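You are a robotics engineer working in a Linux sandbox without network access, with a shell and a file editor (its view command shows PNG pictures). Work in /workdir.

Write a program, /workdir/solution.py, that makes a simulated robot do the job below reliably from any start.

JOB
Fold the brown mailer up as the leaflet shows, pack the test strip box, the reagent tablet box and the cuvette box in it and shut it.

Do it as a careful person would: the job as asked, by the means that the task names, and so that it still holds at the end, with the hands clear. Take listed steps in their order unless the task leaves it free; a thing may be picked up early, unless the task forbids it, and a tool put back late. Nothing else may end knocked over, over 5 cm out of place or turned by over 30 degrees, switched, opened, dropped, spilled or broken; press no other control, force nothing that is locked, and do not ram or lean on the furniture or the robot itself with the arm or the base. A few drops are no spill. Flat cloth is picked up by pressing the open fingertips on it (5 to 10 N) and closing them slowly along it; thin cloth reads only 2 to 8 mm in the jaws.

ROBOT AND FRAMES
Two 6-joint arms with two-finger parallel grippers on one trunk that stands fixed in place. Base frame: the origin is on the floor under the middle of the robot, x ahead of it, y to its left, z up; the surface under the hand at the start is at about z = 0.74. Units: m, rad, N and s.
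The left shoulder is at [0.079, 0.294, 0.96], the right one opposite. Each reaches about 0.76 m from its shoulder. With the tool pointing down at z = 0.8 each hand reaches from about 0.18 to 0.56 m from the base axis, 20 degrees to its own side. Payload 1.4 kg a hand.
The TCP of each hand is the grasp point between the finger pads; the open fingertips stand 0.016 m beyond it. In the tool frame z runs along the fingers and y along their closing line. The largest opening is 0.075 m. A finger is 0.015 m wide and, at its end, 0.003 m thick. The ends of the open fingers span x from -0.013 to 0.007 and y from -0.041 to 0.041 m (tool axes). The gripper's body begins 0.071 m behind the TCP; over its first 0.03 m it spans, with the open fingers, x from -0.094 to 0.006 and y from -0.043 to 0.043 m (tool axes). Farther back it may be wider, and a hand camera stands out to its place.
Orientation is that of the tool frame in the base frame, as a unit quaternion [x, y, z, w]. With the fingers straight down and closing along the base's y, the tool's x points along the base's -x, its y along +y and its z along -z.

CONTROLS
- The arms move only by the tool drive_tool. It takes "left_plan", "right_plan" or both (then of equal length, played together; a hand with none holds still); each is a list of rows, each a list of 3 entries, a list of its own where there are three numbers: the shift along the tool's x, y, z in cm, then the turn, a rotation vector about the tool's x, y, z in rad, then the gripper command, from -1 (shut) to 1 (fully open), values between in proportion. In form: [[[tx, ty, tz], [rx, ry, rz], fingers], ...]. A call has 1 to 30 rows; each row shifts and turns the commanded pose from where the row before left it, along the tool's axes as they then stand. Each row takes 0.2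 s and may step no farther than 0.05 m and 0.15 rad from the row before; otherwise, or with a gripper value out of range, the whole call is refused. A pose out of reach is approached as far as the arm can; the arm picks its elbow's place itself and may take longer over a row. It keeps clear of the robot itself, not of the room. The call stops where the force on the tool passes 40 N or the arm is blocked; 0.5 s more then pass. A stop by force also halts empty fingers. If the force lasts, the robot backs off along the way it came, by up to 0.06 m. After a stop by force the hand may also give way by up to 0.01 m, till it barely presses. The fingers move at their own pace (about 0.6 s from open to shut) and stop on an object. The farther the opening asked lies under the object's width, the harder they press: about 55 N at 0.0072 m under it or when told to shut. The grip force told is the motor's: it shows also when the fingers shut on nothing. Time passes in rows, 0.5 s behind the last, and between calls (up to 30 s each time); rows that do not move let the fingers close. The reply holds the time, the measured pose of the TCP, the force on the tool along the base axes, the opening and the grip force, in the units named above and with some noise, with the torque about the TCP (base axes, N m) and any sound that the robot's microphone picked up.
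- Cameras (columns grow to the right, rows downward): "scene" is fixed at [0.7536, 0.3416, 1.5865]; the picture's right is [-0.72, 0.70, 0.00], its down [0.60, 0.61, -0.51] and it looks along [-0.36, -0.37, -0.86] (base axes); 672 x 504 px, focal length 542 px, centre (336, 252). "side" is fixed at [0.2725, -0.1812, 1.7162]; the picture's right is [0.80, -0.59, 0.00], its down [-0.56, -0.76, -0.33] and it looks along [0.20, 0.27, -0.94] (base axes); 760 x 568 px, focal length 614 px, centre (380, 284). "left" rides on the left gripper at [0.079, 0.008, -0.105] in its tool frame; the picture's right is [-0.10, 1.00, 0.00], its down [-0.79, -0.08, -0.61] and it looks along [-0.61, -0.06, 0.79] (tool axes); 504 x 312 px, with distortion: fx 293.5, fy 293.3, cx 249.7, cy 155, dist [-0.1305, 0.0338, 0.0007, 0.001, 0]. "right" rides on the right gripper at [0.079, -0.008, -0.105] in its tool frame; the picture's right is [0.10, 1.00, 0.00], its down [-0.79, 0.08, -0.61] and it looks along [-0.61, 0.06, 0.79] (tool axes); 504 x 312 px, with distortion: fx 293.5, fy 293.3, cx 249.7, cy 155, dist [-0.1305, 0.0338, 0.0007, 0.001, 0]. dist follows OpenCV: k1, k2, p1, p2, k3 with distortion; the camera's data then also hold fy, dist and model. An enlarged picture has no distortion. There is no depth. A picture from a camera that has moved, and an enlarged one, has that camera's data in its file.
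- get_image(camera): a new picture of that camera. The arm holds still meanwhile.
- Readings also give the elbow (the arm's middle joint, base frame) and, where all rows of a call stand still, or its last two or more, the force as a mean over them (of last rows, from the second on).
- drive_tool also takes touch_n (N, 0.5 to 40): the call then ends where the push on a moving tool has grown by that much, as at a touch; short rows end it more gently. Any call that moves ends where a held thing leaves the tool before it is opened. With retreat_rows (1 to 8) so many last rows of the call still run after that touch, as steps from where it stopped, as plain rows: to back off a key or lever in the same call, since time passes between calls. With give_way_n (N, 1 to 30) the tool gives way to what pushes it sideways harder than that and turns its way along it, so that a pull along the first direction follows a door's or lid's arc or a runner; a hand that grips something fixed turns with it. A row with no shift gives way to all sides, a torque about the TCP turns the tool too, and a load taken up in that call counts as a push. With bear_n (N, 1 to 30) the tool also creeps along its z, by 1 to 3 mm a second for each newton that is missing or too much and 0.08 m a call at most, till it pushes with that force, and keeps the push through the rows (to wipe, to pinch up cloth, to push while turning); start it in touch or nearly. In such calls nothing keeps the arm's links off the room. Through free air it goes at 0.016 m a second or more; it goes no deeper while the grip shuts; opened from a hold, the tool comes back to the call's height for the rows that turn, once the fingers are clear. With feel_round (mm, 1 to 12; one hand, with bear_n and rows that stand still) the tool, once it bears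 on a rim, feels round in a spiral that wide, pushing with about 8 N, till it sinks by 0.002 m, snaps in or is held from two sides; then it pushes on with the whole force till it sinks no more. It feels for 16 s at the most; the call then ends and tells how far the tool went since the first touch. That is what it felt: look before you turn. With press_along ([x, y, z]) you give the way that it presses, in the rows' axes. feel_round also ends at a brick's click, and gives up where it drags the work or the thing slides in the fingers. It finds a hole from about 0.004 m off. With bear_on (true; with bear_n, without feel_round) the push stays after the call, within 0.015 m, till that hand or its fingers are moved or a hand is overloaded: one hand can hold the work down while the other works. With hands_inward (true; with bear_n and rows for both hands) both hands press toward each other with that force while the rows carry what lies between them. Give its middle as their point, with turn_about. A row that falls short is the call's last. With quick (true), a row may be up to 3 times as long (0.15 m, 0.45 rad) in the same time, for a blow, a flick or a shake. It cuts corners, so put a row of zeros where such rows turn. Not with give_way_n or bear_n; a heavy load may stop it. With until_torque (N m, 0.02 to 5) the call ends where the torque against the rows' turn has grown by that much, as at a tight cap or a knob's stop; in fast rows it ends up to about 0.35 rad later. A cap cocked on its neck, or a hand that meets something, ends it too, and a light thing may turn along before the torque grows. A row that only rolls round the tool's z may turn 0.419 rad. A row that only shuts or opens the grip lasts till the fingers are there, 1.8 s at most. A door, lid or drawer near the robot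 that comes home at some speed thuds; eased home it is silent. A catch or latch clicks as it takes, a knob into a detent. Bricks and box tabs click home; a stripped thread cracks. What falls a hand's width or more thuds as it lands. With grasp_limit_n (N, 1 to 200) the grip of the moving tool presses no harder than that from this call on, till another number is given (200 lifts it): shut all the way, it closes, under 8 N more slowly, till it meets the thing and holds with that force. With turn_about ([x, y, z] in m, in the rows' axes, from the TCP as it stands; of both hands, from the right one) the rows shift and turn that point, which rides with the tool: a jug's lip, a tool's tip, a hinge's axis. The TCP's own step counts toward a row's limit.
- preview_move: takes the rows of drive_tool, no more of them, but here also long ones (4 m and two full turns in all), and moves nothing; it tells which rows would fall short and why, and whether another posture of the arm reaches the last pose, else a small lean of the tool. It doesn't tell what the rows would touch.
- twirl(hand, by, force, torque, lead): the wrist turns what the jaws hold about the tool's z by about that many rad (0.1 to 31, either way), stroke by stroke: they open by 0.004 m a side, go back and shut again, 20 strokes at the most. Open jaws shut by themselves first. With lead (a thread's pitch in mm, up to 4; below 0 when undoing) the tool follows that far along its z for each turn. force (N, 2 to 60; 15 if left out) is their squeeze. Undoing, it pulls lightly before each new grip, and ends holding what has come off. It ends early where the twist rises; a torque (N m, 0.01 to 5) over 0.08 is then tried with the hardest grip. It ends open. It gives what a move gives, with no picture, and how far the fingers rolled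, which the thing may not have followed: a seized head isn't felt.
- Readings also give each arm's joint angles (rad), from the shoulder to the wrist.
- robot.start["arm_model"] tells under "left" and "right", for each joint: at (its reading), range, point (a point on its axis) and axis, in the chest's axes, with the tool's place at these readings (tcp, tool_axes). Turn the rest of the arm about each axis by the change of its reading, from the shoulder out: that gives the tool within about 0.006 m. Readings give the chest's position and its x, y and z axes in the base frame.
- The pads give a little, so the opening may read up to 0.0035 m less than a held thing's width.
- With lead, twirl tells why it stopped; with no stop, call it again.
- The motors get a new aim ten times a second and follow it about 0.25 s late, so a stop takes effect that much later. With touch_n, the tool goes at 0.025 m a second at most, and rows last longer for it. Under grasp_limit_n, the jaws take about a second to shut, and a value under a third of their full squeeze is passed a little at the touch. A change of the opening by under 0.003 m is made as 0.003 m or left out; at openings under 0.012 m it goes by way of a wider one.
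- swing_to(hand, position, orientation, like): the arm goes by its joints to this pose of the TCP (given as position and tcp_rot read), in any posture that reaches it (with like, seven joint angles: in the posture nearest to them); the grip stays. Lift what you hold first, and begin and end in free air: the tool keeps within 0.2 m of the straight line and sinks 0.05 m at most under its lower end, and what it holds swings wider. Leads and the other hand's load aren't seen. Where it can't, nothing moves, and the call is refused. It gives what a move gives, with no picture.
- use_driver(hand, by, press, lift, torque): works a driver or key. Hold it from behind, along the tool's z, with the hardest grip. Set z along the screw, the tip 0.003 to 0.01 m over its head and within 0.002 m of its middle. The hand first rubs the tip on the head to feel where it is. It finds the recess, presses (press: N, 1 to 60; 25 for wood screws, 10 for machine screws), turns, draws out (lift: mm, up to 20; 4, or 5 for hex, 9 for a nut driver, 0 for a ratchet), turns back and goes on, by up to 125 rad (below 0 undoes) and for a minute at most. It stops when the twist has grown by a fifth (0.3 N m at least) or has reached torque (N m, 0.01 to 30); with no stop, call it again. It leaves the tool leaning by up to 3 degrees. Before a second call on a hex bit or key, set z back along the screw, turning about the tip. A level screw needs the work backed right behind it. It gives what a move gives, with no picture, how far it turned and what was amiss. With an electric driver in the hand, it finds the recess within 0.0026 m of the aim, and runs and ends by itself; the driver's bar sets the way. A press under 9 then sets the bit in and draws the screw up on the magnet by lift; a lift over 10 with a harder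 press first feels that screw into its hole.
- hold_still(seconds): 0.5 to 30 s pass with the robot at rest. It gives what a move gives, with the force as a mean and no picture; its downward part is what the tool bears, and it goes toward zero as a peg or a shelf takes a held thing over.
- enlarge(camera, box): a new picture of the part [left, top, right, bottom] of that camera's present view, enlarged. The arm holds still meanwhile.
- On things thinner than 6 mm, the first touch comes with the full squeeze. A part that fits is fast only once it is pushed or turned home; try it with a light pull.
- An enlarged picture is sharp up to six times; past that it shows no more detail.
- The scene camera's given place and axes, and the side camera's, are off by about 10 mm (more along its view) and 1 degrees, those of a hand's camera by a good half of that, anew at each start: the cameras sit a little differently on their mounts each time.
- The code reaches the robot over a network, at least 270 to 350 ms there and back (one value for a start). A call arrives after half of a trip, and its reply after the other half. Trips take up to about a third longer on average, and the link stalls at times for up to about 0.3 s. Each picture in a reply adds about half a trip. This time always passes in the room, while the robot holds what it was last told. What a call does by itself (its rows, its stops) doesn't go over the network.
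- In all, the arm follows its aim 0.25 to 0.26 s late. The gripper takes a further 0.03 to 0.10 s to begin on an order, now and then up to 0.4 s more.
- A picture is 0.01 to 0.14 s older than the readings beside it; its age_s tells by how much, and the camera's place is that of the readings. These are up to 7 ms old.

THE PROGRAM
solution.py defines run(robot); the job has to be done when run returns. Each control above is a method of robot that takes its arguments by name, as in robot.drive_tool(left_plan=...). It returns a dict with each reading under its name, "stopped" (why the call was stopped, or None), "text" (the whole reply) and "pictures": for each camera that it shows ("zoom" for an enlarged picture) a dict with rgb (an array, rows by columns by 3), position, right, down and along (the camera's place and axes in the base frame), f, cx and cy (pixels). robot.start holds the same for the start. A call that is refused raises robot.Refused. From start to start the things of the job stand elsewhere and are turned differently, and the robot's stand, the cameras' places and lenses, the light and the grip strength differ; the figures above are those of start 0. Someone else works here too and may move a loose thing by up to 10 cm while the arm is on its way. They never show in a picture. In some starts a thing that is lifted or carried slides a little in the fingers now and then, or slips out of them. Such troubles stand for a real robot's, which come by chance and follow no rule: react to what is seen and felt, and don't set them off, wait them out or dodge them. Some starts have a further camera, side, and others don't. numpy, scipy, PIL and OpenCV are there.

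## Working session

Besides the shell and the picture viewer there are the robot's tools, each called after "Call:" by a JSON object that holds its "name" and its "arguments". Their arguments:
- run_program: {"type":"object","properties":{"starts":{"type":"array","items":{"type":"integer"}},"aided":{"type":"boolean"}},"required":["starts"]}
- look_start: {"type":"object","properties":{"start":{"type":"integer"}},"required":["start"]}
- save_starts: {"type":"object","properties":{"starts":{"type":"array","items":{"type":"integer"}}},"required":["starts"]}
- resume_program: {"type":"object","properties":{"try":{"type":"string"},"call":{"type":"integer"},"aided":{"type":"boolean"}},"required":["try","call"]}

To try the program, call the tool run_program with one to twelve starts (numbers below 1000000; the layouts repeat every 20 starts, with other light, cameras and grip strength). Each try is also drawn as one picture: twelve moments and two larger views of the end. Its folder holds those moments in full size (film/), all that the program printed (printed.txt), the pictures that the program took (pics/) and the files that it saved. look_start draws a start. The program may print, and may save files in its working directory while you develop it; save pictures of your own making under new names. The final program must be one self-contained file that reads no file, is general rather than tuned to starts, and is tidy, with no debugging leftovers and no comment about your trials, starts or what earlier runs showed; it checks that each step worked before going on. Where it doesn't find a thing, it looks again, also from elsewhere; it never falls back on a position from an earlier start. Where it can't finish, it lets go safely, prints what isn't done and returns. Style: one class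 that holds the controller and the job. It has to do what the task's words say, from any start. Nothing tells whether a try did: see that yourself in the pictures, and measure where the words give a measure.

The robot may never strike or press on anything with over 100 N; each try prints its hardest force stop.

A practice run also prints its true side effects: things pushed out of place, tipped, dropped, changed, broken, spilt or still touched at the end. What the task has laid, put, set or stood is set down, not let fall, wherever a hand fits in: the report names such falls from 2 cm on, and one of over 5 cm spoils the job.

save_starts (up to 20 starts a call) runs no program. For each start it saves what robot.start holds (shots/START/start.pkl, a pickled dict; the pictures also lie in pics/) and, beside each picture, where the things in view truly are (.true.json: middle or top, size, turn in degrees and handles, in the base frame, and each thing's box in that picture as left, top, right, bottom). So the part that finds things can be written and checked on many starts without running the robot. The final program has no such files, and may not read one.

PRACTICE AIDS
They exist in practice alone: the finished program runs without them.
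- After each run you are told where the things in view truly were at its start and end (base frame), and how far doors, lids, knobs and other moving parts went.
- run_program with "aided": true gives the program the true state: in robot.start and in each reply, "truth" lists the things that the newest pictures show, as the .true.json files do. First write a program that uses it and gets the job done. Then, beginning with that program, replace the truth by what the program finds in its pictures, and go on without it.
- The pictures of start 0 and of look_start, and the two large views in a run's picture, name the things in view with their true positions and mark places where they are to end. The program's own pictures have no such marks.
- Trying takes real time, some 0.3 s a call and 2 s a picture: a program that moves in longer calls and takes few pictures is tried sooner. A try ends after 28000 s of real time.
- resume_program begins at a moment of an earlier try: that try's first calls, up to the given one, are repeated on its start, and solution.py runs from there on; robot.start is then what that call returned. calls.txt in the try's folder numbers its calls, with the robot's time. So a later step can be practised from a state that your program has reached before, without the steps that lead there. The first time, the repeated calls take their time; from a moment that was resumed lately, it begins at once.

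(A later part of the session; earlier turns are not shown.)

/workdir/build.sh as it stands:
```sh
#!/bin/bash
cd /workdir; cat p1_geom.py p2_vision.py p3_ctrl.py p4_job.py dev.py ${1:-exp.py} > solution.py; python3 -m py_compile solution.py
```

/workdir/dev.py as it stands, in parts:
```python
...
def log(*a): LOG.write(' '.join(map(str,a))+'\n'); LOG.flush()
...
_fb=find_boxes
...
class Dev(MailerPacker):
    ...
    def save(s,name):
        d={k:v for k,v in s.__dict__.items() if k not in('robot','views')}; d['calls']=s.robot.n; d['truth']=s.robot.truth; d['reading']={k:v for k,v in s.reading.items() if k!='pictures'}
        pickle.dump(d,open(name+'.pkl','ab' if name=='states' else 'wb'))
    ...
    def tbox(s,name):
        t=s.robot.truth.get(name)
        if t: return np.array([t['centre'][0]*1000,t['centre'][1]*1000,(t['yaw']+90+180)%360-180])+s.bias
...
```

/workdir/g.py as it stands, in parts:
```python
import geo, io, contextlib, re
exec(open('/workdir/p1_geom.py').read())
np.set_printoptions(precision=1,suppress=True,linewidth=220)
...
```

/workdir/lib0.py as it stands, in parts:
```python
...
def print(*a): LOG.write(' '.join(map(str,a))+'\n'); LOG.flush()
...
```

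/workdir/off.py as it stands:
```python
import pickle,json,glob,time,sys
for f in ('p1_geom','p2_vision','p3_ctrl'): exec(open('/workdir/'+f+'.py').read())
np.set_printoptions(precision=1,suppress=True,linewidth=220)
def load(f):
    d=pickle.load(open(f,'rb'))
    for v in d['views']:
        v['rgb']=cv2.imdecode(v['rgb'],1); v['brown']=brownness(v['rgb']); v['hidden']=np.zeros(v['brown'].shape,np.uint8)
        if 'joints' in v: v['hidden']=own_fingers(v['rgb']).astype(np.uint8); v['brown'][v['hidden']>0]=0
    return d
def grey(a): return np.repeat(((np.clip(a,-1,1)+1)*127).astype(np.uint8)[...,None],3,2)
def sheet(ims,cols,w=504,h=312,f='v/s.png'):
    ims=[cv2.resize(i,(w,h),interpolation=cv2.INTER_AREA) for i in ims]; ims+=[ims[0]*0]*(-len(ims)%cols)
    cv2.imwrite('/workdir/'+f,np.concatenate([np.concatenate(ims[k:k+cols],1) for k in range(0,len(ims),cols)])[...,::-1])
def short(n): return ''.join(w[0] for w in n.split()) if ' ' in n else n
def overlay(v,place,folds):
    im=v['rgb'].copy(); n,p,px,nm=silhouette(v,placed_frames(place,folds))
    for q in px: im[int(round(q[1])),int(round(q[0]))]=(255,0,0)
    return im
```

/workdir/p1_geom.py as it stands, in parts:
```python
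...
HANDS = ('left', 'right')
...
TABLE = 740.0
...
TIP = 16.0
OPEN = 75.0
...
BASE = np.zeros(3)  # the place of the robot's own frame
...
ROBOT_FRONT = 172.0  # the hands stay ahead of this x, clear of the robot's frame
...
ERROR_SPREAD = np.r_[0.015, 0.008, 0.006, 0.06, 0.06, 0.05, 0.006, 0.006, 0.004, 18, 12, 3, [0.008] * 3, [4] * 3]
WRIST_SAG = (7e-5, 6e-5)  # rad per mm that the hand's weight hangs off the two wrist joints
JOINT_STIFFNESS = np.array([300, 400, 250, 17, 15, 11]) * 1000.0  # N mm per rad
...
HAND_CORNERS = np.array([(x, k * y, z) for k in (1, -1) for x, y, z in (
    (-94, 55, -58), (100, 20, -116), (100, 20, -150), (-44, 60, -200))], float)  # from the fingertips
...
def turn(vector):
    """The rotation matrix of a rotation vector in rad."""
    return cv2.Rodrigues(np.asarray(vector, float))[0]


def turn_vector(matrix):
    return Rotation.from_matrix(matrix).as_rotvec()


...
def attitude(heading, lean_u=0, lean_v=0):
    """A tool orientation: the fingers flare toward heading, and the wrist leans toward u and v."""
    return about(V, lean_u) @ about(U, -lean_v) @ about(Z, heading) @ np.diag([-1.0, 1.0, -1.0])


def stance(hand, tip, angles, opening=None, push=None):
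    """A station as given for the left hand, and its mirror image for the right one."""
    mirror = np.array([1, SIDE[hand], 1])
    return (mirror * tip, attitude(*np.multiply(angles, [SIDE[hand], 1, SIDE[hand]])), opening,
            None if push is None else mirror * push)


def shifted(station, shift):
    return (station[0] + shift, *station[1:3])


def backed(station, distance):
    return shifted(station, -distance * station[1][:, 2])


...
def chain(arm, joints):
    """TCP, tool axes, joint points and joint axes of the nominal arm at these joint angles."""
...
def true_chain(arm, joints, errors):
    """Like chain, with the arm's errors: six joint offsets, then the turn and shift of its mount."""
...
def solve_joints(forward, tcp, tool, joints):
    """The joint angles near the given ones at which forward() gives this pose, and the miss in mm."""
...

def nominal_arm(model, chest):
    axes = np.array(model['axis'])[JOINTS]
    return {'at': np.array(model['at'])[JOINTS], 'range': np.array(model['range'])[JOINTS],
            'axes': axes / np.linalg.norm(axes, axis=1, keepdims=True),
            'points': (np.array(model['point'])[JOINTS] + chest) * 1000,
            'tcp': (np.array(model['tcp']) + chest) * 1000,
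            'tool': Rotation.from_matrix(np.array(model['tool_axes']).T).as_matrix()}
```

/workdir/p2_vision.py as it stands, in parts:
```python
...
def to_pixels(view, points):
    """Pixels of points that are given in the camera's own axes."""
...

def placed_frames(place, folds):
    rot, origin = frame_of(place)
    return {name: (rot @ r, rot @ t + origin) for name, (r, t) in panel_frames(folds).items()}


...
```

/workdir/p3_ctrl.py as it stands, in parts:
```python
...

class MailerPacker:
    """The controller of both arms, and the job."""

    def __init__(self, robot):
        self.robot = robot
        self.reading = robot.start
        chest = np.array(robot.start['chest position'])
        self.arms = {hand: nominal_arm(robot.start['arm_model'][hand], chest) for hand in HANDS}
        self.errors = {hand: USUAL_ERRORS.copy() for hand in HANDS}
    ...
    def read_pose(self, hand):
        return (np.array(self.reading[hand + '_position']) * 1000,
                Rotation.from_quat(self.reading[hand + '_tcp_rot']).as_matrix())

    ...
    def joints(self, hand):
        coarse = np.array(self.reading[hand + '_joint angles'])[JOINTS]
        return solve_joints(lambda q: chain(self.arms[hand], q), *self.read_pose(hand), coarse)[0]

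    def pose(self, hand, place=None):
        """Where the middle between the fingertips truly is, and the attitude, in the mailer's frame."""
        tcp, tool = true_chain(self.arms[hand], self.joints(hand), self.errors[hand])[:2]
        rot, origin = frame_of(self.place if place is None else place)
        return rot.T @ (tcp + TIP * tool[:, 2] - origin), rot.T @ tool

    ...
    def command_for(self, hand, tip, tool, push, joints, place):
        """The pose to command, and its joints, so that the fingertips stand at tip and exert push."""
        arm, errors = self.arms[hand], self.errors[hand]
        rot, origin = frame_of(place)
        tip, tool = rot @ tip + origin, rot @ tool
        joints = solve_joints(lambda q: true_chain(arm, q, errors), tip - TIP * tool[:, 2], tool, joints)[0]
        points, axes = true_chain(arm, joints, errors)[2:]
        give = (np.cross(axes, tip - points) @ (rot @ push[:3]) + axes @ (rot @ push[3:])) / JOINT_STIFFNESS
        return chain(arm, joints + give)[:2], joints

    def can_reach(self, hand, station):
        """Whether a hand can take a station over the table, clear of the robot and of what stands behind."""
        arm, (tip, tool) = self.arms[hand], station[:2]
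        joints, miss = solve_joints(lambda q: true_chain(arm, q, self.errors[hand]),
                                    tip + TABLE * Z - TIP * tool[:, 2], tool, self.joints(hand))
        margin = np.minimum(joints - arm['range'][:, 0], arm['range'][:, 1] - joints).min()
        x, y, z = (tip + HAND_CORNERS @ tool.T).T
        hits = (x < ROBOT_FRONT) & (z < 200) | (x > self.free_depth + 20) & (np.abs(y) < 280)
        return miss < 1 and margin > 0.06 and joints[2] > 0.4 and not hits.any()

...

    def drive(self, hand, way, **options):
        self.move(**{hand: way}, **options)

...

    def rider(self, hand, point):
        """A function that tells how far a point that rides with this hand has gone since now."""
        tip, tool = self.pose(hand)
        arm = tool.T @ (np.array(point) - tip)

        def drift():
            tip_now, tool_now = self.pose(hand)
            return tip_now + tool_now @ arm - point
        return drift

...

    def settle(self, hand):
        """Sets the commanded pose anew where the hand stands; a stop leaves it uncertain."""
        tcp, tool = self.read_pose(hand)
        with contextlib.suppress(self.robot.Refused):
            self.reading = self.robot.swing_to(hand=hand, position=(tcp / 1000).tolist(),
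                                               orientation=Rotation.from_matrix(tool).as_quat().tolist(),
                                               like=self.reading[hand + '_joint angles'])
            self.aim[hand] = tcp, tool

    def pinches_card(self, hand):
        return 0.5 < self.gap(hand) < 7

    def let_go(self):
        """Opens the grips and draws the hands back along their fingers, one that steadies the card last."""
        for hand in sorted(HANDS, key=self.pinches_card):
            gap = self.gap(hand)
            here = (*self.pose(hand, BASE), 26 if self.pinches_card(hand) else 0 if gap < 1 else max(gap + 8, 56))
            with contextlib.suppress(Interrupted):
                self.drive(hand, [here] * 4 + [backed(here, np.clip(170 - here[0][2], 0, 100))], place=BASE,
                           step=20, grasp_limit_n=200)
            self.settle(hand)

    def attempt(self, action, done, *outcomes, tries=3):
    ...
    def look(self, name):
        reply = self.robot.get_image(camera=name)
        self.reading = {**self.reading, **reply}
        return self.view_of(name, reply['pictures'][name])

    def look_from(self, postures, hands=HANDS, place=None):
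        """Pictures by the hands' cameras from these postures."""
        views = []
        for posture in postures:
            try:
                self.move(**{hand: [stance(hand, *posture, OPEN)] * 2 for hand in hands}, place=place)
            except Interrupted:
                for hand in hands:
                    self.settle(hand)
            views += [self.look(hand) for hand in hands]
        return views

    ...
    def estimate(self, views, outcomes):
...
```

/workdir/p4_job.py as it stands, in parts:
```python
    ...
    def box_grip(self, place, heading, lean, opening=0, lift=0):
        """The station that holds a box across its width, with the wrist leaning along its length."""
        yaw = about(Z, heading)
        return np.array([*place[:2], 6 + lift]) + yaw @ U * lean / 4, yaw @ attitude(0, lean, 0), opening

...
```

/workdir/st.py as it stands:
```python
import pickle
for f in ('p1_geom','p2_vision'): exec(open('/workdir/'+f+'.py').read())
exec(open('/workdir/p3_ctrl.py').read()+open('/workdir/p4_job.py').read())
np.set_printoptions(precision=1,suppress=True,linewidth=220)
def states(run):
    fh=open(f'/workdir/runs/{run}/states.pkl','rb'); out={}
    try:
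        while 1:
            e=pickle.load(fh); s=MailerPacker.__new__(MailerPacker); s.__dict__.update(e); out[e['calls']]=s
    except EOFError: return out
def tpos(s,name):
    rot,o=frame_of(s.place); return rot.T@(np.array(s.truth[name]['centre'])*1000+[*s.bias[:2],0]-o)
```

View /workdir/runs/071_start10/pics/095_side.png

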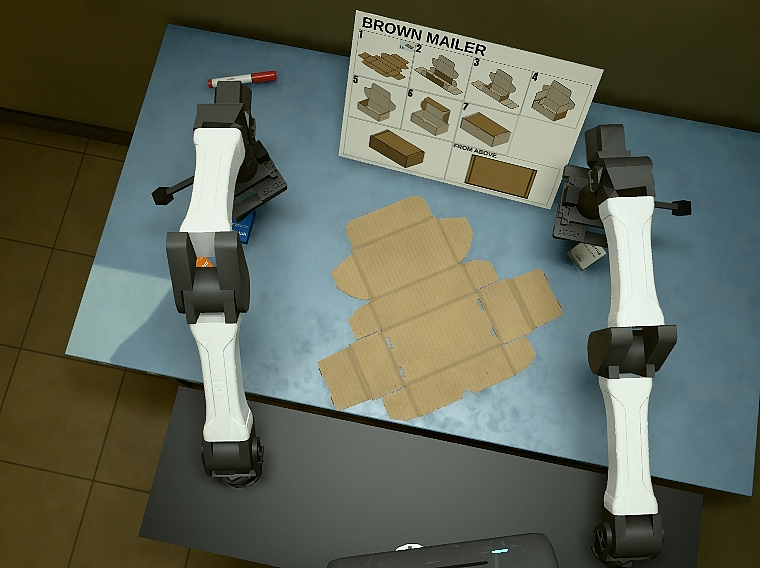

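```bash
cd /workdir && python - <<'E'
import json,glob,numpy as np
for k in range(20):
    out={}
    for f in glob.glob(f'shots/{k}/**/*.true.json',recursive=True):
        d=json.load(open(f)); d=d if isinstance(d,list) else d.get('things',d)
        for t in d:
            if isinstance(t,dict) and not t['name'].startswith('brown mailer ') : out[t['name']]=t
    print(k,*[f"{n[:7]} {np.round(np.array(t.get('centre',t.get('middle',[0,0,0])))*1000).astype(int)[:2]} {t.get('yaw',t.get('turn'))}" +(f" {t.get('size')}" if k==0 else '') for n,t in sorted(out.items()) if n!='brown mailer'])
E
```

```text
0 cuvette [ 450 -307] -36.0 [0.044, 0.056, 0.017] reagent [620 202] 89.0 [0.04, 0.066, 0.018] test st [588 280] 170.0 [0.042, 0.07, 0.017]
1 cuvette [ 346 -202] -82.0 reagent [411 412] 118.0 test st [519 338] 40.0
2 cuvette [ 362 -331] -63.0 reagent [669 327] -153.0 test st [538 283] 91.0
3 cuvette [ 469 -207] 155.0 reagent [361 322] 73.0 test st [428 415] 83.0
4 cuvette [ 530 -212] 156.0 reagent [539 430] -149.0 test st [533 332] -168.0
5 cuvette [ 563 -280] -83.0 reagent [554 220] 117.0 test st [346 345] 127.0
6 cuvette [ 303 -199] 109.0 reagent [250 408] -113.0 test st [389 403] 85.0
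7 cuvette [ 578 -210] -144.0 reagent [633 242] 114.0 test st [586 351] 70.0
8 cuvette [ 213 -333] 149.0 reagent [548 320] 169.0 test st [247 391] -85.0
9 cuvette [ 478 -273] -140.0 reagent [435 203] -56.0 test st [279 321] -31.0
10 cuvette [ 565 -220] -134.0 reagent [535 368] -17.0 test st [402 495] 142.0
11 cuvette [ 583 -319] -175.0 reagent [318 213] 28.0 test st [448 309] -9.0
12 cuvette [ 601 -268] 114.0 reagent [458 351] -21.0 test st [371 296] 109.0
13 cuvette [541 -74] 86.0 reagent [529 331] -122.0 test st [413 350] -130.0
14 cuvette [ 584 -242] 28.0 reagent [573 173] 158.0 test st [427 297] -49.0
15 cuvette [ 376 -170] 18.0 reagent [487 203] -46.0 test st [288 380] -94.0
16 cuvette [ 278 -244] -64.0 reagent [301 296] -110.0 test st [516 378] 173.0
17 cuvette [ 498 -223] 17.0 reagent [558 377] -92.0 test st [501 252] -65.0
18 cuvette [ 485 -301] -29.0 reagent [366 361] -2.0 test st [512 268] -148.0
19 cuvette [ 356 -413] -119.0 reagent [216 263] -5.0 test st [465 225] 109.0
```

```bash
cd /workdir && cat > t.py <<'E'
from st import *
S=states('071_start10'); s=S[73]; h='right'; arm=s.arms[h]
q=s.joints(h); qa,m=solve_joints(lambda q:chain(arm,q),*s.aim[h],q)
print(np.degrees(q),np.degrees(qa),m)
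tcp,tool,p,a=chain(arm,q); F=np.array(s.reading['right_wrist_force']); T=np.array(s.reading['right_wrist_torque'])*1000
print('tau',(np.cross(tcp-p,F)*a).sum(1)+a@T, 'k dq',JOINT_STIFFNESS*(q-qa)); print(p, tool, s.aim[h])
S=states('070_start10'); s=S[66] if 66 in S else S[65]; print(np.degrees(s.joints(h)), s.aim[h])
E
python t.py; python - <<'E'
from PIL import Image
a=Image.open('/workdir/runs/071_start10/pics/091_scene.png'); print(a.size); a.resize((1344,1008),Image.LANCZOS).save('/workdir/v/s.png')
E
```

```text
[ 13.8  65.   27.3  77.2  88.7 -75.4] [ 13.8  65.3  27.   84.2  88.7 -75.6] 0.008157680227355215
tau [-373.2 1319.4 1487.5 1143.3  -54.5  347.6] k dq [   34.2 -1729.5  1317.8 -2090.     -2.5    33.3]
[[  59.9 -300.1  919. ]
 [  79.3 -295.3  959.9]
 [ 311.7 -238.2 1071.3]
 [ 551.8 -179.  1121.2]
 [ 602.6 -166.6 1055.6]
 [ 570.8 -173.5 1013.8]] [[-0.  -1.   0.2]
 [-1.   0.   0.1]
 [-0.1 -0.2 -1. ]] (array([ 565.1, -215.8,  879. ]), array([[-0. , -1. ,  0.1],
       [-1. ,  0. ,  0. ],
       [-0. , -0.1, -1. ]]))
[ 17.1   7.5 109.9  46.5  70.1   8.3] (array([ 348.6, -146. ,  930.8]), array([[-1. , -0.2,  0.1],
       [-0.2,  0.9,  0.4],
       [-0.2,  0.4, -0.9]]))
(672, 504)
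```

View /workdir/v/s.png

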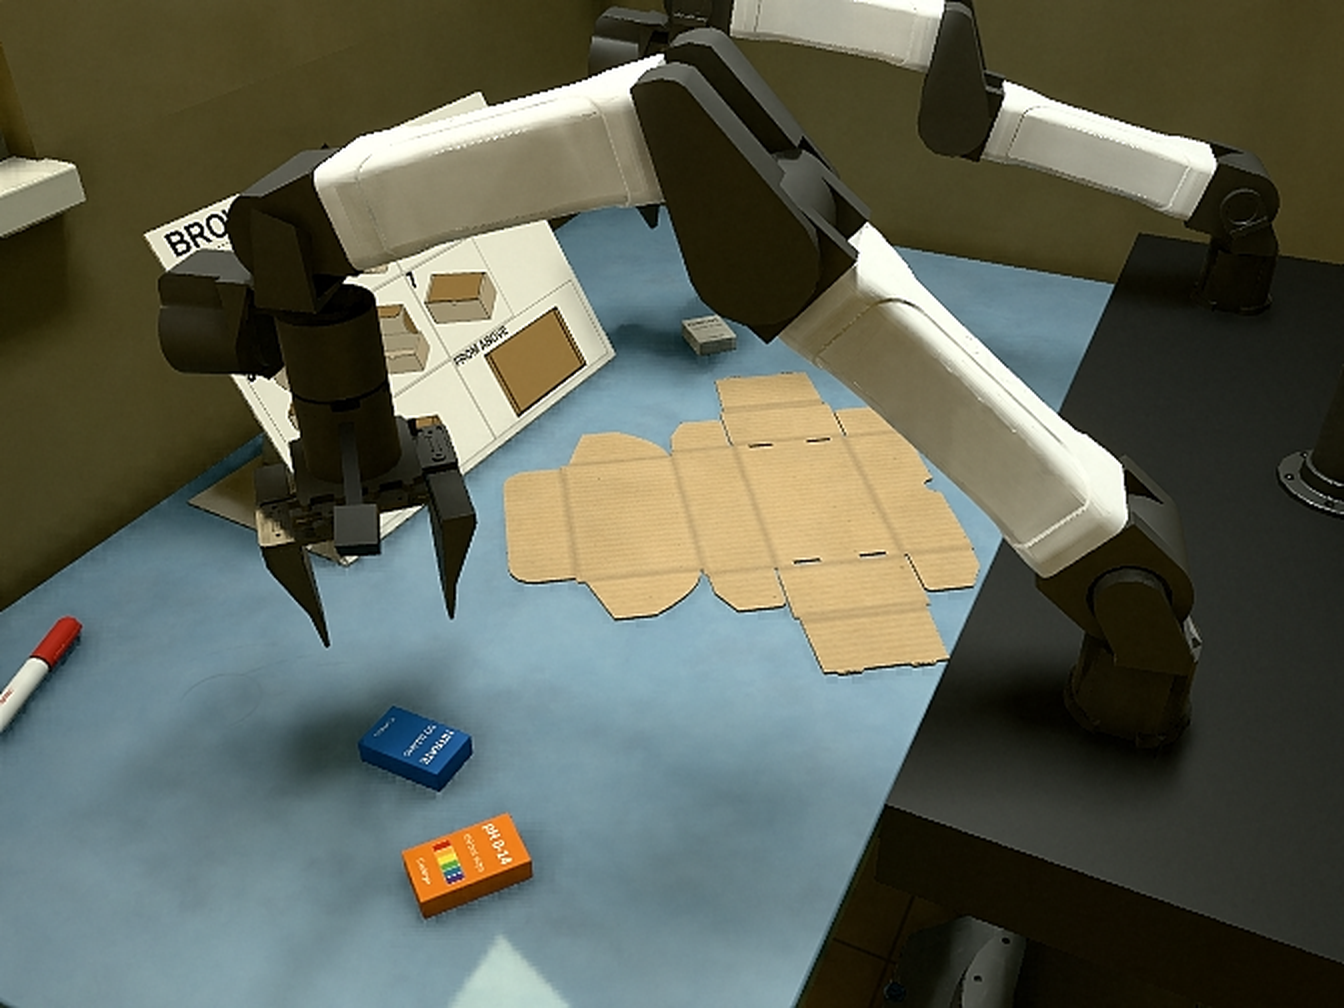

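```bash
cd /workdir && cat > exp.py <<'E'
def run(robot):
    s=Dev(robot,('070_start10',67)); h='right'; arm=s.arms[h]
    log('errors',np.degrees(s.errors[h][:6]))
    place=s.boxes['cuvette box']
    def rep(tag):
        q=s.joints(h); qa=solve_joints(lambda q:chain(arm,q),*s.aim[h],q)[0]
        f=[r for r in _fb(s.look(h),'cuvette box') if r[0]>.6]
        log(tag,np.degrees(q),np.degrees(qa-q),s.reading['right_wrist_force'],s.reading['right_wrist_torque'],[r[1]-s.tbox('cuvette box') for r in f])
    st=backed(s.box_grip(place, 90, 0, OPEN), 115)
    rep('start')
    for tag,d in (('same',[0,0,0]),('down',[0,0,-15]),('down',[0,0,-40]),('up',[0,0,0]),('-y',[0,-40,0]),('-y',[0,-80,0]),('-x',[-40,-80,0]),('-x',[-40,0,0]),('back',[0,0,0])):
        try: s.drive(h,[shifted(st,d)]*3,place=BASE)
        except Interrupted as e: log(e); s.settle(h)
        rep(tag)
E
./build.sh
```

```text
(no output)
```

Call:
{"name": "resume_program", "arguments": {"try": "070_start10", "call": 67, "aided": true}}

```text
start 10: the program ran to its end; ended at 123 s after 19 calls; force stops 0; side effects: none; picture: runs/072_start10/film.png
truly, at the start (base frame, m): brown mailer middle [0.353, 0.018, 0.741], turned -55.0 degrees; test strip box middle [0.402, 0.495, 0.748], turned 142.0 degrees; brown mailer inside top [0.356, 0.02, 0.743], turned -55.0 degrees; reagent tablet box middle [0.535, 0.368, 0.749], turned -17.0 degrees; cuvette box middle [0.565, -0.22, 0.748], turned -134.0 degrees; brown mailer right front ear middle [0.352, -0.127, 0.741], turned to -0.0 degrees (shut 90.0, open 0.0); brown mailer front wall middle [0.284, -0.03, 0.741], turned to 0.0 degrees (shut 90.0, open 0.0); brown mailer right outer wall middle [0.426, -0.088, 0.741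], turned to -0.0 degrees (shut 90.0, open 0.0); brown mailer right wall top middle [0.446, -0.116, 0.741], turned to 0.0 degrees (shut 90.0, open 0.0); brown mailer left back ear middle [0.354, 0.163, 0.741], turned to 0.0 degrees (shut 90.0, open 0.0); brown mailer right inner wall middle [0.465, -0.143, 0.741], turned to 0.0 degrees (shut 90.0, open 0.0); brown mailer left inner wall middle [0.241, 0.179, 0.741], turned to 0.0 degrees (shut 90.0, open 0.0); brown mailer left wall top middle [0.26, 0.152, 0.741], turned to 0.0 degrees (shut 90.0, open 0.0); brown mailer left lid wing middle [0.428, 0.203, 0.741], turned to 0.0 degrees (shut 90.0, open 0.0); brown mailer left outer wall middle [0.279, 0.124, 0.741], turned to -0.0 degrees (shut 90.0, open 0.0); brown mailer right back ear middle [0.489, -0.032, 0.741], turned to 0.0 degrees (shut 90.0, open 0.0)
truly, at the end (base frame, m): brown mailer middle [0.353, 0.018, 0.741], turned -55.0 degrees; test strip box middle [0.402, 0.495, 0.748], turned 142.0 degrees; brown mailer inside top [0.356, 0.02, 0.743], turned -55.0 degrees; reagent tablet box middle [0.489, 0.429, 0.749], turned 90.0 degrees; cuvette box middle [0.565, -0.22, 0.748], turned -134.0 degrees; brown mailer right inner wall middle [0.465, -0.143, 0.741], turned to 0.0 degrees (shut 90.0, open 0.0); brown mailer right wall top middle [0.446, -0.116, 0.741], turned to 0.0 degrees (shut 90.0, open 0.0); brown mailer right outer wall middle [0.426, -0.088, 0.741], turned to -0.0 degrees (shut 90.0, open 0.0); brown mailer right back ear middle [0.489, -0.032, 0.741], turned to 0.0 degrees (shut 90.0, open 0.0); brown mailer right front ear middle [0.352, -0.127, 0.741], turned to -0.0 degrees (shut 90.0, open 0.0); brown mailer right lid wing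 middle [0.553, 0.023, 0.741], turned to 0.0 degrees (shut 90.0, open 0.0); brown mailer left lid wing middle [0.428, 0.203, 0.741], turned to 0.0 degrees (shut 90.0, open 0.0); brown mailer tuck flap middle [0.556, 0.158, 0.741], turned to -0.0 degrees (shut 90.0, open 0.0); leaflet middle [0.749, 0.063, 0.873], turned -94.0 degrees; brown mailer left back ear middle [0.354, 0.163, 0.741], turned to 0.0 degrees (shut 90.0, open 0.0); marker pen middle [0.785, 0.5, 0.749], turned -70.0 degrees
truly, parts that move: brown mailer right front ear turns from 90 (shut) to 0 (open) degrees: -0 at the start, -0 to -0 on the way, -0 at the end; brown mailer front wall turns from 90 (shut) to 0 (open) degrees: 0 at the start, 0 to 0 on the way, 0 at the end; brown mailer right outer wall turns from 90 (shut) to 0 (open) degrees: -0 at the start, -0 to -0 on the way, -0 at the end; brown mailer right wall top turns from 90 (shut) to 0 (open) degrees: 0 at the start, 0 to 0 on the way, 0 at the end; brown mailer left back ear turns from 90 (shut) to 0 (open) degrees: 0 at the start, 0 to 0 on the way, 0 at the end; brown mailer right inner wall turns from 90 (shut) to 0 (open) degrees: 0 at the start, 0 to 0 on the way, 0 at the end; brown mailer left inner wall turns from 90 (shut) to 0 (open) degrees: 0 at the start, 0 to 0 on the way, 0 at the end; brown mailer left wall top turns from 90 (shut) to 0 (open) degrees: 0 at the start, 0 to 0 on the way, 0 at the end
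```

```bash
cd /workdir && grep -v "^  #" runs/072_start10/log.txt | cut -c1-260; grep -h "^C" runs/070_*/log.txt
```

```text
errors [-0.1  1.   0.2  3.3  0.8 -0.7]
start [ 13.8  64.8  27.2  78.3  88.8 -75.3] [-0.   0.5 -0.2  5.9 -0.1 -0.2] [-10.9, -1.8, -2.4] [0.22, -0.62, -0.03] [array([29.7, 16.5,  0.9])]
same [ 13.8  65.   27.5  77.1  88.7 -75.4] [-0.   0.4 -0.5  7.2  0.  -0.2] [-9.7, -2.4, -3.7] [0.25, -0.81, 0.01] [array([ 3.4,  2.1, -0.6])]
down [ 13.9  64.6  32.2  79.2  88.7 -75.4] [-0.  -1.1  1.6 -0.1 -0.  -0.1] [9.3, 1.7, -1.3] [0.03, -0.13, 0.02] [array([4.6, 2.3, 0.4])]
down [ 13.8  62.8  41.1  73.   88.7 -75.4] [ 0.1  0.  -0.2 -0.2  0.  -0.1] [11.0, 2.3, -0.4] [0.0, 0.05, -0.02] [array([2.5, 0.5, 0.4])]
up [ 13.8  63.9  29.5  78.6  88.7 -75.5] [-0.   1.3 -2.5  5.6 -0.  -0.1] [-10.8, -2.2, -2.5] [0.16, -0.57, 0.01] [array([ 4.1,  3.1, -0.1])]
-y [  9.2  60.6  36.6  79.8  88.8 -80. ] [ 0.2 -0.7  0.9 -0.7  0.   0. ] [9.9, 1.1, 0.8] [-0.02, 0.02, 0.03] [array([4.1, 6.1, 7.4])]
-y [  4.4  57.8  41.8  77.4  88.9 -84.5] [ 0.4 -0.2  0.3 -0.4  0.  -0. ] [5.5, 0.6, 0.2] [-0.06, 0.03, -0.02] [array([ 2.4,  5.1, -0.6])]
-x [  4.9  44.1  66.   66.5  88.9 -84.4] [ 0.3  0.2  0.2 -0.3 -0.   0.3] [4.2, 0.4, 1.8] [0.0, 0.01, 0.02] [array([-405.1,  326.3,   53.4]), array([-1.1,  4.8, -4.6])]
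-x [ 15.   48.2  58.7  69.5  88.7 -74.4] [-0.1 -0.1  0.4 -0.2 -0.   0. ] [-3.9, -0.8, -0.5] [0.04, -0.04, 0.03] [array([-0.3, -0. ,  0.4])]
back [ 13.9  64.7  27.4  79.2  88.7 -75.3] [-0.1  0.6 -0.4  5.   0.  -0.2] [-10.1, -1.9, -3.4] [0.17, -0.57, -0.02] [array([34.6, 15.8,  0.4])]
C cost 1.5 shots 12 coarse [342.  30.  36.] -> [350.8  17.4  34.6] bias [-2.2 -0.6 -0.4]
C cost 2.3 shots 12 coarse [276.  -6. -12.] -> [282.9  -9.3 -11.4] bias [-1.1 -2.3 -0.4]
C cost 2.1 shots 12 coarse [390.  12.  16.] -> [390.6   0.7  16.6] bias [ 0.6 -4.3 -0.4]
C cost 2.1 shots 12 coarse [312.  30.  -4.] -> [306.1  32.9  -4.8] bias [2.1 1.9 0.2]
```

```bash
cd /workdir && cat > t.py <<'E'
from st import *
import glob,re
for r,n,h in (('070_start10',47,'left'),('070_start10',54,'left'),('070_start10',48,'left'),('070_start8',53,'left'),('070_start8',54,'left'),('070_start19',420,'right'),('070_start19',421,'right'),('070_start10',71,'left')):
    s=states(r)[n]; print(r,n,np.degrees(s.joints(h)),'err',np.degrees(s.errors[h][:6]),[l for l in s.reading['text'].split('\n') if 'reach' in l][0][60:])
# free-space joint tracking vs J3/J4
rows=[]
for r in sorted(glob.glob('runs/06[67]*')+glob.glob('runs/070*')):
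    try: S=states(r[5:])
    except Exception as e: continue
    for n,s in S.items():
        if s.reading.get('stopped') or 'reach' in s.reading['text']: continue
        for h in HANDS:
            q=s.joints(h); 
            if q[3]>1.33 or q[2]<.6:
                qa=solve_joints(lambda q:chain(s.arms[h],q),*s.aim[h],q)[0]
                rows.append((r[5:],n,h,np.degrees(qa[2]),np.degrees(qa[3]),np.degrees(s.errors[h][3]),np.degrees(qa-q)[3]))
seen=set()
for r in sorted(rows,key=lambda r:-r[4]):
    k=(r[0],r[2],round(r[3]),round(r[4]))
    if k in seen or (r[4]<81 and r[3]>34): continue
    seen.add(k); print(r[0],r[1],r[2],'J3 %.0f J4 %.1f off %.1f miss %.1f'%r[3:])
E
python t.py | head -70
```

```text
070_start10 47 [ -2.9  66.5  28.   89.9  89.6 -65.9] err [ 0.1  0.8  0.  -3.5  0.2  0.1] w 4 (row 4: joint 4 at its end (1 is at the shoulder); short by 0.002 m and 0.07 rad)
070_start10 54 [ -3.1  65.4  29.6  87.9  89.6 -66. ] err [ 0.1  0.8  0.  -3.5  0.2  0.1] w 4 (row 4: joint 4 at its end (1 is at the shoulder); short by 0.002 m and 0.07 rad)
070_start10 48 [ -2.9  60.7  34.5  88.4  89.7 -66. ] err [ 0.1  0.8  0.  -3.5  0.2  0.1] w 6 (row 6: joint 4 at its end (1 is at the shoulder); short by 0.01 m and 0.0 rad)
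070_start8 53 [  1.7  68.7  23.1  88.1  89.6 -50.1] err [-0.3  0.9 -0.2 -0.2  0.4 -0.4] w 6 (row 6: joint 4 at its end (1 is at the shoulder); short by 0.003 m and 0.14 rad)
070_start8 54 [  1.6  61.2  30.3  88.3  89.6 -50.2] err [-0.3  0.9 -0.2 -0.2  0.4 -0.4] w 7 (row 7: joint 4 at its end (1 is at the shoulder); short by 0.02 m and 0.0 rad)
070_start19 420 [-2.3 52.3 58.6 87.5 55.4 20.2] err [ 0.2  0.9  0.1 -0.9  1.7 -1.6] ow 11 (row 11: joint 4 at its end (1 is at the shoulder); short by 0.011 m and 0.14 rad)
070_start19 421 [-2.4 52.4 58.3 87.9 55.4 19.9] err [ 0.2  0.9  0.1 -0.9  1.7 -1.6] ow 5 (row 5: joint 4 at its end (1 is at the shoulder); short by 0.015 m and 0.0 rad)
070_start10 71 [-12.   55.1  41.   87.6  90.  -56.7] err [ 0.1  0.8  0.  -3.5  0.2  0.1] w 7 (row 7: joint 4 at its end (1 is at the shoulder); short by 0.018 m and 0.0 rad)
070_start10 50 left J3 35 J4 88.4 off -3.5 miss 0.6
070_start8 56 left J3 30 J4 88.3 off -0.2 miss 0.6
070_start19 423 right J3 58 J4 87.9 off -0.9 miss 0.2
070_start19 483 right J3 60 J4 87.7 off -0.9 miss 0.3
070_start10 75 left J3 41 J4 87.6 off -3.5 miss 0.3
070_start10 177 left J3 68 J4 87.6 off -3.5 miss 0.0
070_start10 57 left J3 37 J4 87.2 off -3.5 miss 0.3
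070_start10 67 right J3 27 J4 84.2 off 3.3 miss 6.0
067_start30 48 left J3 42 J4 83.6 off -3.6 miss -0.4
070_start10 52 left J3 44 J4 82.9 off -3.5 miss 0.4
070_start2 360 left J3 40 J4 82.5 off -1.3 miss -1.3
070_start10 45 left J3 45 J4 82.2 off -3.5 miss -0.2
066_start2 43 left J3 41 J4 82.1 off -1.2 miss 1.3
070_start2 65 left J3 42 J4 81.6 off -1.3 miss -0.3
066_start2 67 left J3 43 J4 81.3 off -1.2 miss 0.3
```

```bash
cd /workdir && cat > t.py <<'E'
from off import *
import sys
class E(MailerPacker):
    def __init__(s): pass
def over_table(view,depth):
    points=np.array([(x,y,TABLE) for x in np.linspace(150,depth,12) for y in np.linspace(-550,550,23)])
    seen=(points-view['eye'])@view['rot'].T
    mask=np.zeros(view['brown'].shape,np.uint8)
    cv2.fillConvexPoly(mask,cv2.convexHull(np.clip(to_pixels(view,seen[seen[:,2]>15]),-2e4,2e4).astype(np.int32)),1)
    return mask
D={'10':654,'19':590,'2':770}
for r in sys.argv[1:]:
  for f in sorted(glob.glob(f'runs/070_start{r}/sv_*')):
    d=load(f)
    if not d['creases']: continue
    out=[]
    for m in (0,1):
        if m:
            for v in d['views']: v['brown']=np.minimum(v['brown'],over_table(v,D[r]))
        s=E(); s.place=d['place']; s.folds=dict(d['folds']); s.estimate(d['views'],d['creases'])
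        out.append(f"{s.place-d['tplace']} "+' '.join(f'{short(k)}={v:.0f}({s.folds[k]:.0f})' for k,v in d['tfolds'].items() if abs(s.folds[k]-v)>4.5 and k.split()[-1] not in('top','inner')))
    print(r,f[-11:-8],' | '.join(out),flush=True)
E
(python t.py 10 > /tmp/a.txt &  python t.py 19 2 > /tmp/b.txt; wait); cat /tmp/a.txt /tmp/b.txt
```

```text
10 147 [-1.7 -0.   0.2]  | [-1.7 -0.   0.2] 
10 163 [-0.3 -0.3  0.1]  | [-0.3 -0.3  0.1] 
10 187 [-0.2 -0.5  0.6]  | [-0.2 -0.5  0.6] 
10 215 [ 0.2  0.1 -0.1]  | [ 0.2  0.2 -0.1] 
10 233 [-0.3  0.4  0.2]  | [-0.3  0.5  0.2] 
10 250 [ 0.2 -0.4 -0.3]  | [ 0.2 -0.4 -0.3] 
10 267 [ 0.   0.9 -0.2]  | [-0.   0.9 -0.2] 
10 284 [-0.4  0.4 -0.3]  | [-0.5  0.4 -0.3] 
10 301 [0.6 1.  0.1] lbe=84(89) | [0.6 1.1 0.1] lbe=84(89)
10 342 [ 0.9  0.7 -0.5]  | [ 0.9  0.8 -0.5] 
10 379 [1.1 0.2 0.1] ro=90(117) | [1.2 0.8 0. ] 
10 449 [ 0.5  1.  -0.1] lw=4(13) flap=59(23) | [ 0.6  1.  -0.1] lw=4(13)
10 465 [0.4 0.9 0.2] flap=59(28) | [0.4 1.  0.2] 
10 481 [ 1.   1.2 -0.2] lw=3(13) flap=67(27) | [ 1.1  1.2 -0.2] lw=3(13)
10 491 [ 1.2  0.9 -0.6] lw=9(13) flap=67(26) | [ 1.2  0.9 -0.6] lw=9(13)
10 507 [ 0.9  1.6 -0. ] lw=4(13) flap=67(27) | [ 1.   1.6 -0.1] lw=4(13)
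10 517 [ 0.9  1.1 -0.2] flap=67(27) | [ 0.9  1.1 -0.3] 
19 102 [-2.4  0.9  0.4]  | [-2.4  0.9  0.4] 
19 118 [-0.5  0.6 -0. ]  | [-0.5  0.6 -0. ] 
19 155 [-0.7  1.   0.2]  | [-0.7  1.1  0.2] 
19 183 [-0.3  0.7  0.7]  | [-0.3  0.8  0.8] 
19 201 [-0.6  1.1  0. ]  | [-0.7  1.   0. ] 
19 218 [-0.1 -0.3  0.4]  | [-0.2 -0.4  0.4] 
19 235 [0.1 1.  0.2]  | [0.  0.9 0.2] 
19 252 [-0.   0.4  0.5]  | [-0.2  0.3  0.5] 
19 269 [-0.1  0.2  0.1]  | [-0.2  0.1  0.1] 
19 311 [0.4 0.6 0.3]  | [0.4 0.7 0.3] lo=90(94)
19 349 [ 1.   0.5 -0.3]  | [ 1.1  0.2 -0.3] 
19 419 [0.8 1.7 0.1] lw=4(12) flap=61(20) | [0.8 1.8 0. ] lw=4(12)
19 433 [0.8 0.2 0.3] flap=61(22) | [0.8 0.4 0.3] 
19 449 [0.7 2.8 0.7] lw=4(12) flap=64(13) | [0.7 2.9 0.6] lw=4(12)
19 463 [0.2 0.1 0.7] flap=64(22) | [0.2 0.3 0.7] 
19 479 [0.6 2.1 0.3] lw=4(12) flap=66(22) | [0.6 2.2 0.2] lw=4(12)
19 493 [0.3 0.6 0.2] flap=66(21) | [0.3 0.8 0.2] 
2 108 [-3.2  0.7 -0.5]  | [-3.2  0.7 -0.5] 
2 124 [-0.7  0.5  0.3]  | [-0.7  0.5  0.3] 
2 150 [-0.5  0.8  0.2]  | [-0.5  0.9  0.2] 
2 178 [-1.4  0.8  0. ]  | [-1.3  0.8  0. ] 
2 196 [-0.6  0.8 -0. ]  | [-0.6  0.8 -0. ] 
2 213 [-0.3  0.5 -0.7]  | [-0.3  0.5 -0.7] 
2 230 [-0.2  0.7  0. ]  | [-0.2  0.7  0. ] 
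2 247 [-0.9  0.6 -0.7] lbe=85(90) | [-0.9  0.6 -0.7] 
2 264 [-0.6  0.8 -0.2] rbe=87(92) lbe=85(90) | [-0.5  0.8 -0.2] rbe=87(92) lbe=85(90)
2 305 [-0.6  1.2 -0.3] rbe=87(92) | [-0.6  1.2 -0.3] rbe=87(92)
2 344 [ 0.1  0.9 -0.3]  | [ 0.1  0.9 -0.3] 
2 411 [ 0.9  2.5 -0.3] lw=4(12) | [ 0.9  2.5 -0.3] lw=4(12)
2 427 [ 0.1  1.6 -0.3]  | [ 0.1  1.5 -0.3] 
2 452 [-0.2  0.  -0. ]  | [-0.2  0.  -0. ] 
2 479 [-0.6  1.1 -0. ]  | [-0.6  1.1 -0. ] 
2 512 [-0.4  1.2 -0.4]  | [-0.4  1.2 -0.4] 
2 545 [-1.2  0.9 -0.7]  | [-1.2  0.9 -0.7] 
```

```bash
cd /workdir && python - <<'E'
s=open('p1_geom.py').read()
s=s.replace('''def nominal_arm(model, chest):''','''def rows_between(starts, ends, step, spin):
    """The (TCP, attitude) of both hands, row by row, as their fingertips go straight from starts to ends."""
    tips = {hand: [tcp + TIP * tool[:, 2] for tcp, tool in (starts[hand], ends[hand])] for hand in HANDS}
    turns = {hand: turn_vector(starts[hand][1].T @ ends[hand][1]) for hand in HANDS}
    count = int(np.ceil(max(0.5, *(np.linalg.norm(b - a) / step for a, b in tips.values()),
                            *(np.degrees(np.linalg.norm(vector)) / spin for vector in turns.values()))))
    for share in np.arange(1, count + 1) / count:
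        tools = {hand: starts[hand][1] @ turn(share * turns[hand]) for hand in HANDS}
        yield {hand: (a + share * (b - a) - TIP * tools[hand][:, 2], tools[hand]) for hand, (a, b) in tips.items()}


def within_limits(arm, tcp, tool, joints, wrist_stop):
    """The pose, leant about the fingertips if the wrist or the elbow would reach its end, and its joints."""
    tip = tcp + TIP * tool[:, 2]
    for _ in range(15):
        solved = solve_joints(partial(chain, arm), tcp, tool, joints)[0]
        excess = max(solved[3] - wrist_stop, 0.5 * (ELBOW_STOP - solved[2]))
        if excess < 0.005:
            break
        tool = turn(-0.4 * min(excess, 0.2) * chain(arm, solved)[3][3]) @ tool
        tcp = tip - TIP * tool[:, 2]
    return (tcp, tool), solved


def nominal_arm(model, chest):''')
s=s.replace('''WRIST_SAG =''','''WRIST_STOP, ELBOW_STOP = 1.45, 0.55  # rad; the wrist bends no more than this, and the elbow no less
WRIST_SAG =''')
open('p1_geom.py','w').write(s)

s=open('p2_vision.py').read()
s=s.replace('''def placed_frames(place, folds):''','''def against_table(view, depth):
    """The view, with brown counting as card only where the free table lies behind it."""
    points = np.array([(x, y, TABLE) for x in np.linspace(150, depth, 12) for y in np.linspace(-550, 550, 23)])
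    seen = (points - view['eye']) @ view['rot'].T
    pixels = np.clip(to_pixels(view, seen[seen[:, 2] > 15]), -2e4, 2e4).astype(np.int32)
    table = cv2.fillConvexPoly(np.zeros_like(view['brown']), cv2.convexHull(pixels), 1)
    return {**view, 'brown': np.minimum(view['brown'], table)}


def placed_frames(place, folds):''')
open('p2_vision.py','w').write(s)

s=open('p3_ctrl.py').read()
old=s[s.index("    def can_reach(self, hand, station):"):s.index("    def drive(self, hand, way, **options):")]
new='''    def wrist_stop(self, hand):
        return WRIST_STOP - max(self.errors[hand][3], 0)

    def can_reach(self, hand, station):
        """Whether a hand can take a station over the table, clear of the robot and of what stands behind."""
        arm, (tip, tool) = self.arms[hand], station[:2]
        joints, miss = solve_joints(lambda q: true_chain(arm, q, self.errors[hand]),
                                    tip + TABLE * Z - TIP * tool[:, 2], tool, self.joints(hand))
        margin = np.minimum(joints - arm['range'][:, 0], arm['range'][:, 1] - joints).min()
        x, y, z = (tip + HAND_CORNERS @ tool.T).T
        hits = (x < ROBOT_FRONT) & (z < 200) | (x > self.free_depth + 20) & (np.abs(y) < 280)
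        hits |= np.hypot(x - arm['points'][1, 0], y - arm['points'][1, 1]) < 80
        return (miss < 1 and margin > 0.06 and joints[2] > ELBOW_STOP and joints[3] < self.wrist_stop(hand)
                and not hits.any())

    def move(self, left=None, right=None, step=45, spin=8, place=None, **options):
        """Drives each hand through its stations, both in step with each other.

        A station is (tip, attitude[, opening[, push]]). step and spin limit a row, in mm and degrees.
        """
        place = self.place if place is None else place
        ways = {hand: [] if way is None else way if isinstance(way, list) else [way]
                for hand, way in zip(HANDS, (left, right))}
        joints, rows = {hand: self.joints(hand) for hand in HANDS}, {hand: [] for hand in HANDS}
        for k in range(max(map(len, ways.values()))):
            ends, moving = dict(self.aim), [hand for hand in HANDS if k < len(ways[hand])]
            for hand in moving:
                tip, tool, opening, push = (*ways[hand][k], None, None)[:4]
                push = np.r_[[] if push is None else push, np.zeros(6)][:6]
                ends[hand] = self.command_for(hand, np.array(tip, float), tool, push, joints[hand], place)
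                self.opening[hand] = self.opening[hand] if opening is None else opening
            for poses in list(rows_between(self.aim, ends, step, spin)):
                for hand in moving:
                    poses[hand], joints[hand] = within_limits(self.arms[hand], *poses[hand], joints[hand],
                                                              self.wrist_stop(hand))
                for aim in list(rows_between(self.aim, poses, 46, 8.4)):
                    for hand, (tcp, tool) in self.aim.items():
                        rows[hand].append([(tool.T @ (aim[hand][0] - tcp) / 10).tolist(),
                                           turn_vector(tool.T @ aim[hand][1]).tolist(),
                                           float(np.clip(2 * self.opening[hand] / OPEN - 1, -1, 1))])
                    self.aim = aim
        for k in range(0, len(rows['left']), 30):
            self.reading = self.robot.drive_tool(left_plan=rows['left'][k:k + 30],
                                                 right_plan=rows['right'][k:k + 30], **options)
            self.clicks += self.reading['text'].count('click')
            if self.reading['stopped'] or 'out of reach' in self.reading['text']:
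                reason = self.reading['stopped'] or 'a pose was out of reach'
                self.settle()
                raise (Slipped if 'left the tool' in reason else Interrupted)(reason)

'''
s=s.replace(old,new)
s=s.replace('''        """The pose to command, and its joints, so that the fingertips stand at tip and exert push."""''','''        """The pose to command so that the fingertips stand at tip and exert push."""''')
s=s.replace("        return chain(arm, joints + give)[:2], joints\n","        return chain(arm, joints + give)[:2]\n")
s=s.replace('''class MailerPacker:''','''class Slipped(Interrupted):
    """What the fingers pressed on has slid out of them."""


class MailerPacker:''')
old=s[s.index("    def settle(self, hand):"):s.index("    def pinches_card")]
new='''    def settle(self):
        """Sets the commanded poses anew where the hands stand; a stop leaves them uncertain."""
        for hand in HANDS:
            tcp, tool = self.aim[hand] = self.read_pose(hand)
            with contextlib.suppress(self.robot.Refused):
                self.reading = self.robot.swing_to(hand=hand, position=(tcp / 1000).tolist(),
                                                   orientation=Rotation.from_matrix(tool).as_quat().tolist(),
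                                                   like=self.reading[hand + '_joint angles'])

'''
s=s.replace(old,new)
s=s.replace('''                           step=20, grasp_limit_n=200)
            self.settle(hand)
''','''                           step=20, grasp_limit_n=200)
''')
s=s.replace('''            try:
                self.move(**{hand: [stance(hand, *posture, OPEN)] * 2 for hand in hands}, place=place)
            except Interrupted:
                for hand in hands:
                    self.settle(hand)
''','''            with contextlib.suppress(Interrupted):
                self.move(**{hand: [stance(hand, *posture, OPEN)] * 2 for hand in hands}, place=place)
''')
s=s.replace('''    def rider(self, hand, point):''','''    def guide(self, hand, stations):
        """Takes a hand through its stations, making up for how far its load pushes it off each."""
        offset = np.zeros(3)
        for tip, tool, opening, push in stations:
            for _ in range(3):
                with contextlib.suppress(Slipped):
                    self.drive(hand, [(tip + offset, tool, opening, push)] * 2, step=5)
                miss = tip - self.pose(hand)[0]
                offset = tool @ np.clip(tool.T @ (offset + 0.7 * miss), [-20, -20, -5], [20, 20, 4])
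                if np.linalg.norm(miss) < 3:
                    break

    def rider(self, hand, point):''')
open('p3_ctrl.py','w').write(s)
E
cat > t.py <<'E'
from off import *
R=[]
for f in sorted(glob.glob('runs/070_*/sv_*')+glob.glob('runs/070_*/box_*')+glob.glob('runs/070_*/far_*')):
    d=pickle.load(open(f,'rb'))
    for v in d['views']:
        if 'mount' in v: R.append((f,v['mount'][1],v['mount'][0]))
for r in ('10','19','2','8'):
  for sg in (1,-1):
    M=[m for m in R if f'start{r}/' in m[0] and np.sign(m[1][1])==sg]
    p=np.median([m[1] for m in M],0); Rm=Rotation.from_matrix([m[2] for m in M]); a=np.degrees((Rm*Rm.mean().inv()).magnitude()); dd=np.linalg.norm([m[1]-p for m in M],axis=1)
    print(r,sg,len(M),p,np.percentile(dd,[50,90,99,100]),np.percentile(a,[50,90,99,100]).round(2).tolist())
E
python t.py
```

```text
10 1 78 [  78.9    7.8 -105.1] [0.4 0.6 0.8 0.8] [0.09, 0.14, 0.23, 0.3]
10 -1 85 [  78.8   -8.  -104.5] [0.4 0.6 1.6 5. ] [0.08, 0.13, 0.22, 0.42]
19 1 74 [  79.4    7.9 -105.2] [0.3 0.6 0.7 0.7] [0.08, 0.13, 0.23, 0.35]
19 -1 78 [  79.4   -7.3 -104.5] [0.5 0.8 1.2 1.2] [0.07, 0.12, 0.2, 0.22]
2 1 80 [  78.9    7.7 -105.1] [0.3 0.6 0.7 0.9] [0.08, 0.12, 0.18, 0.34]
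2 -1 76 [  79.    -8.2 -104.6] [0.5 0.7 0.9 1.1] [0.09, 0.14, 0.19, 0.22]
8 1 9 [  79.3    7.5 -105. ] [0.3 0.6 0.7 0.7] [0.07, 0.16, 0.17, 0.17]
8 -1 4 [  79.9   -7.5 -104.6] [0.3 0.6 0.6 0.6] [0.07, 0.11, 0.13, 0.13]
```

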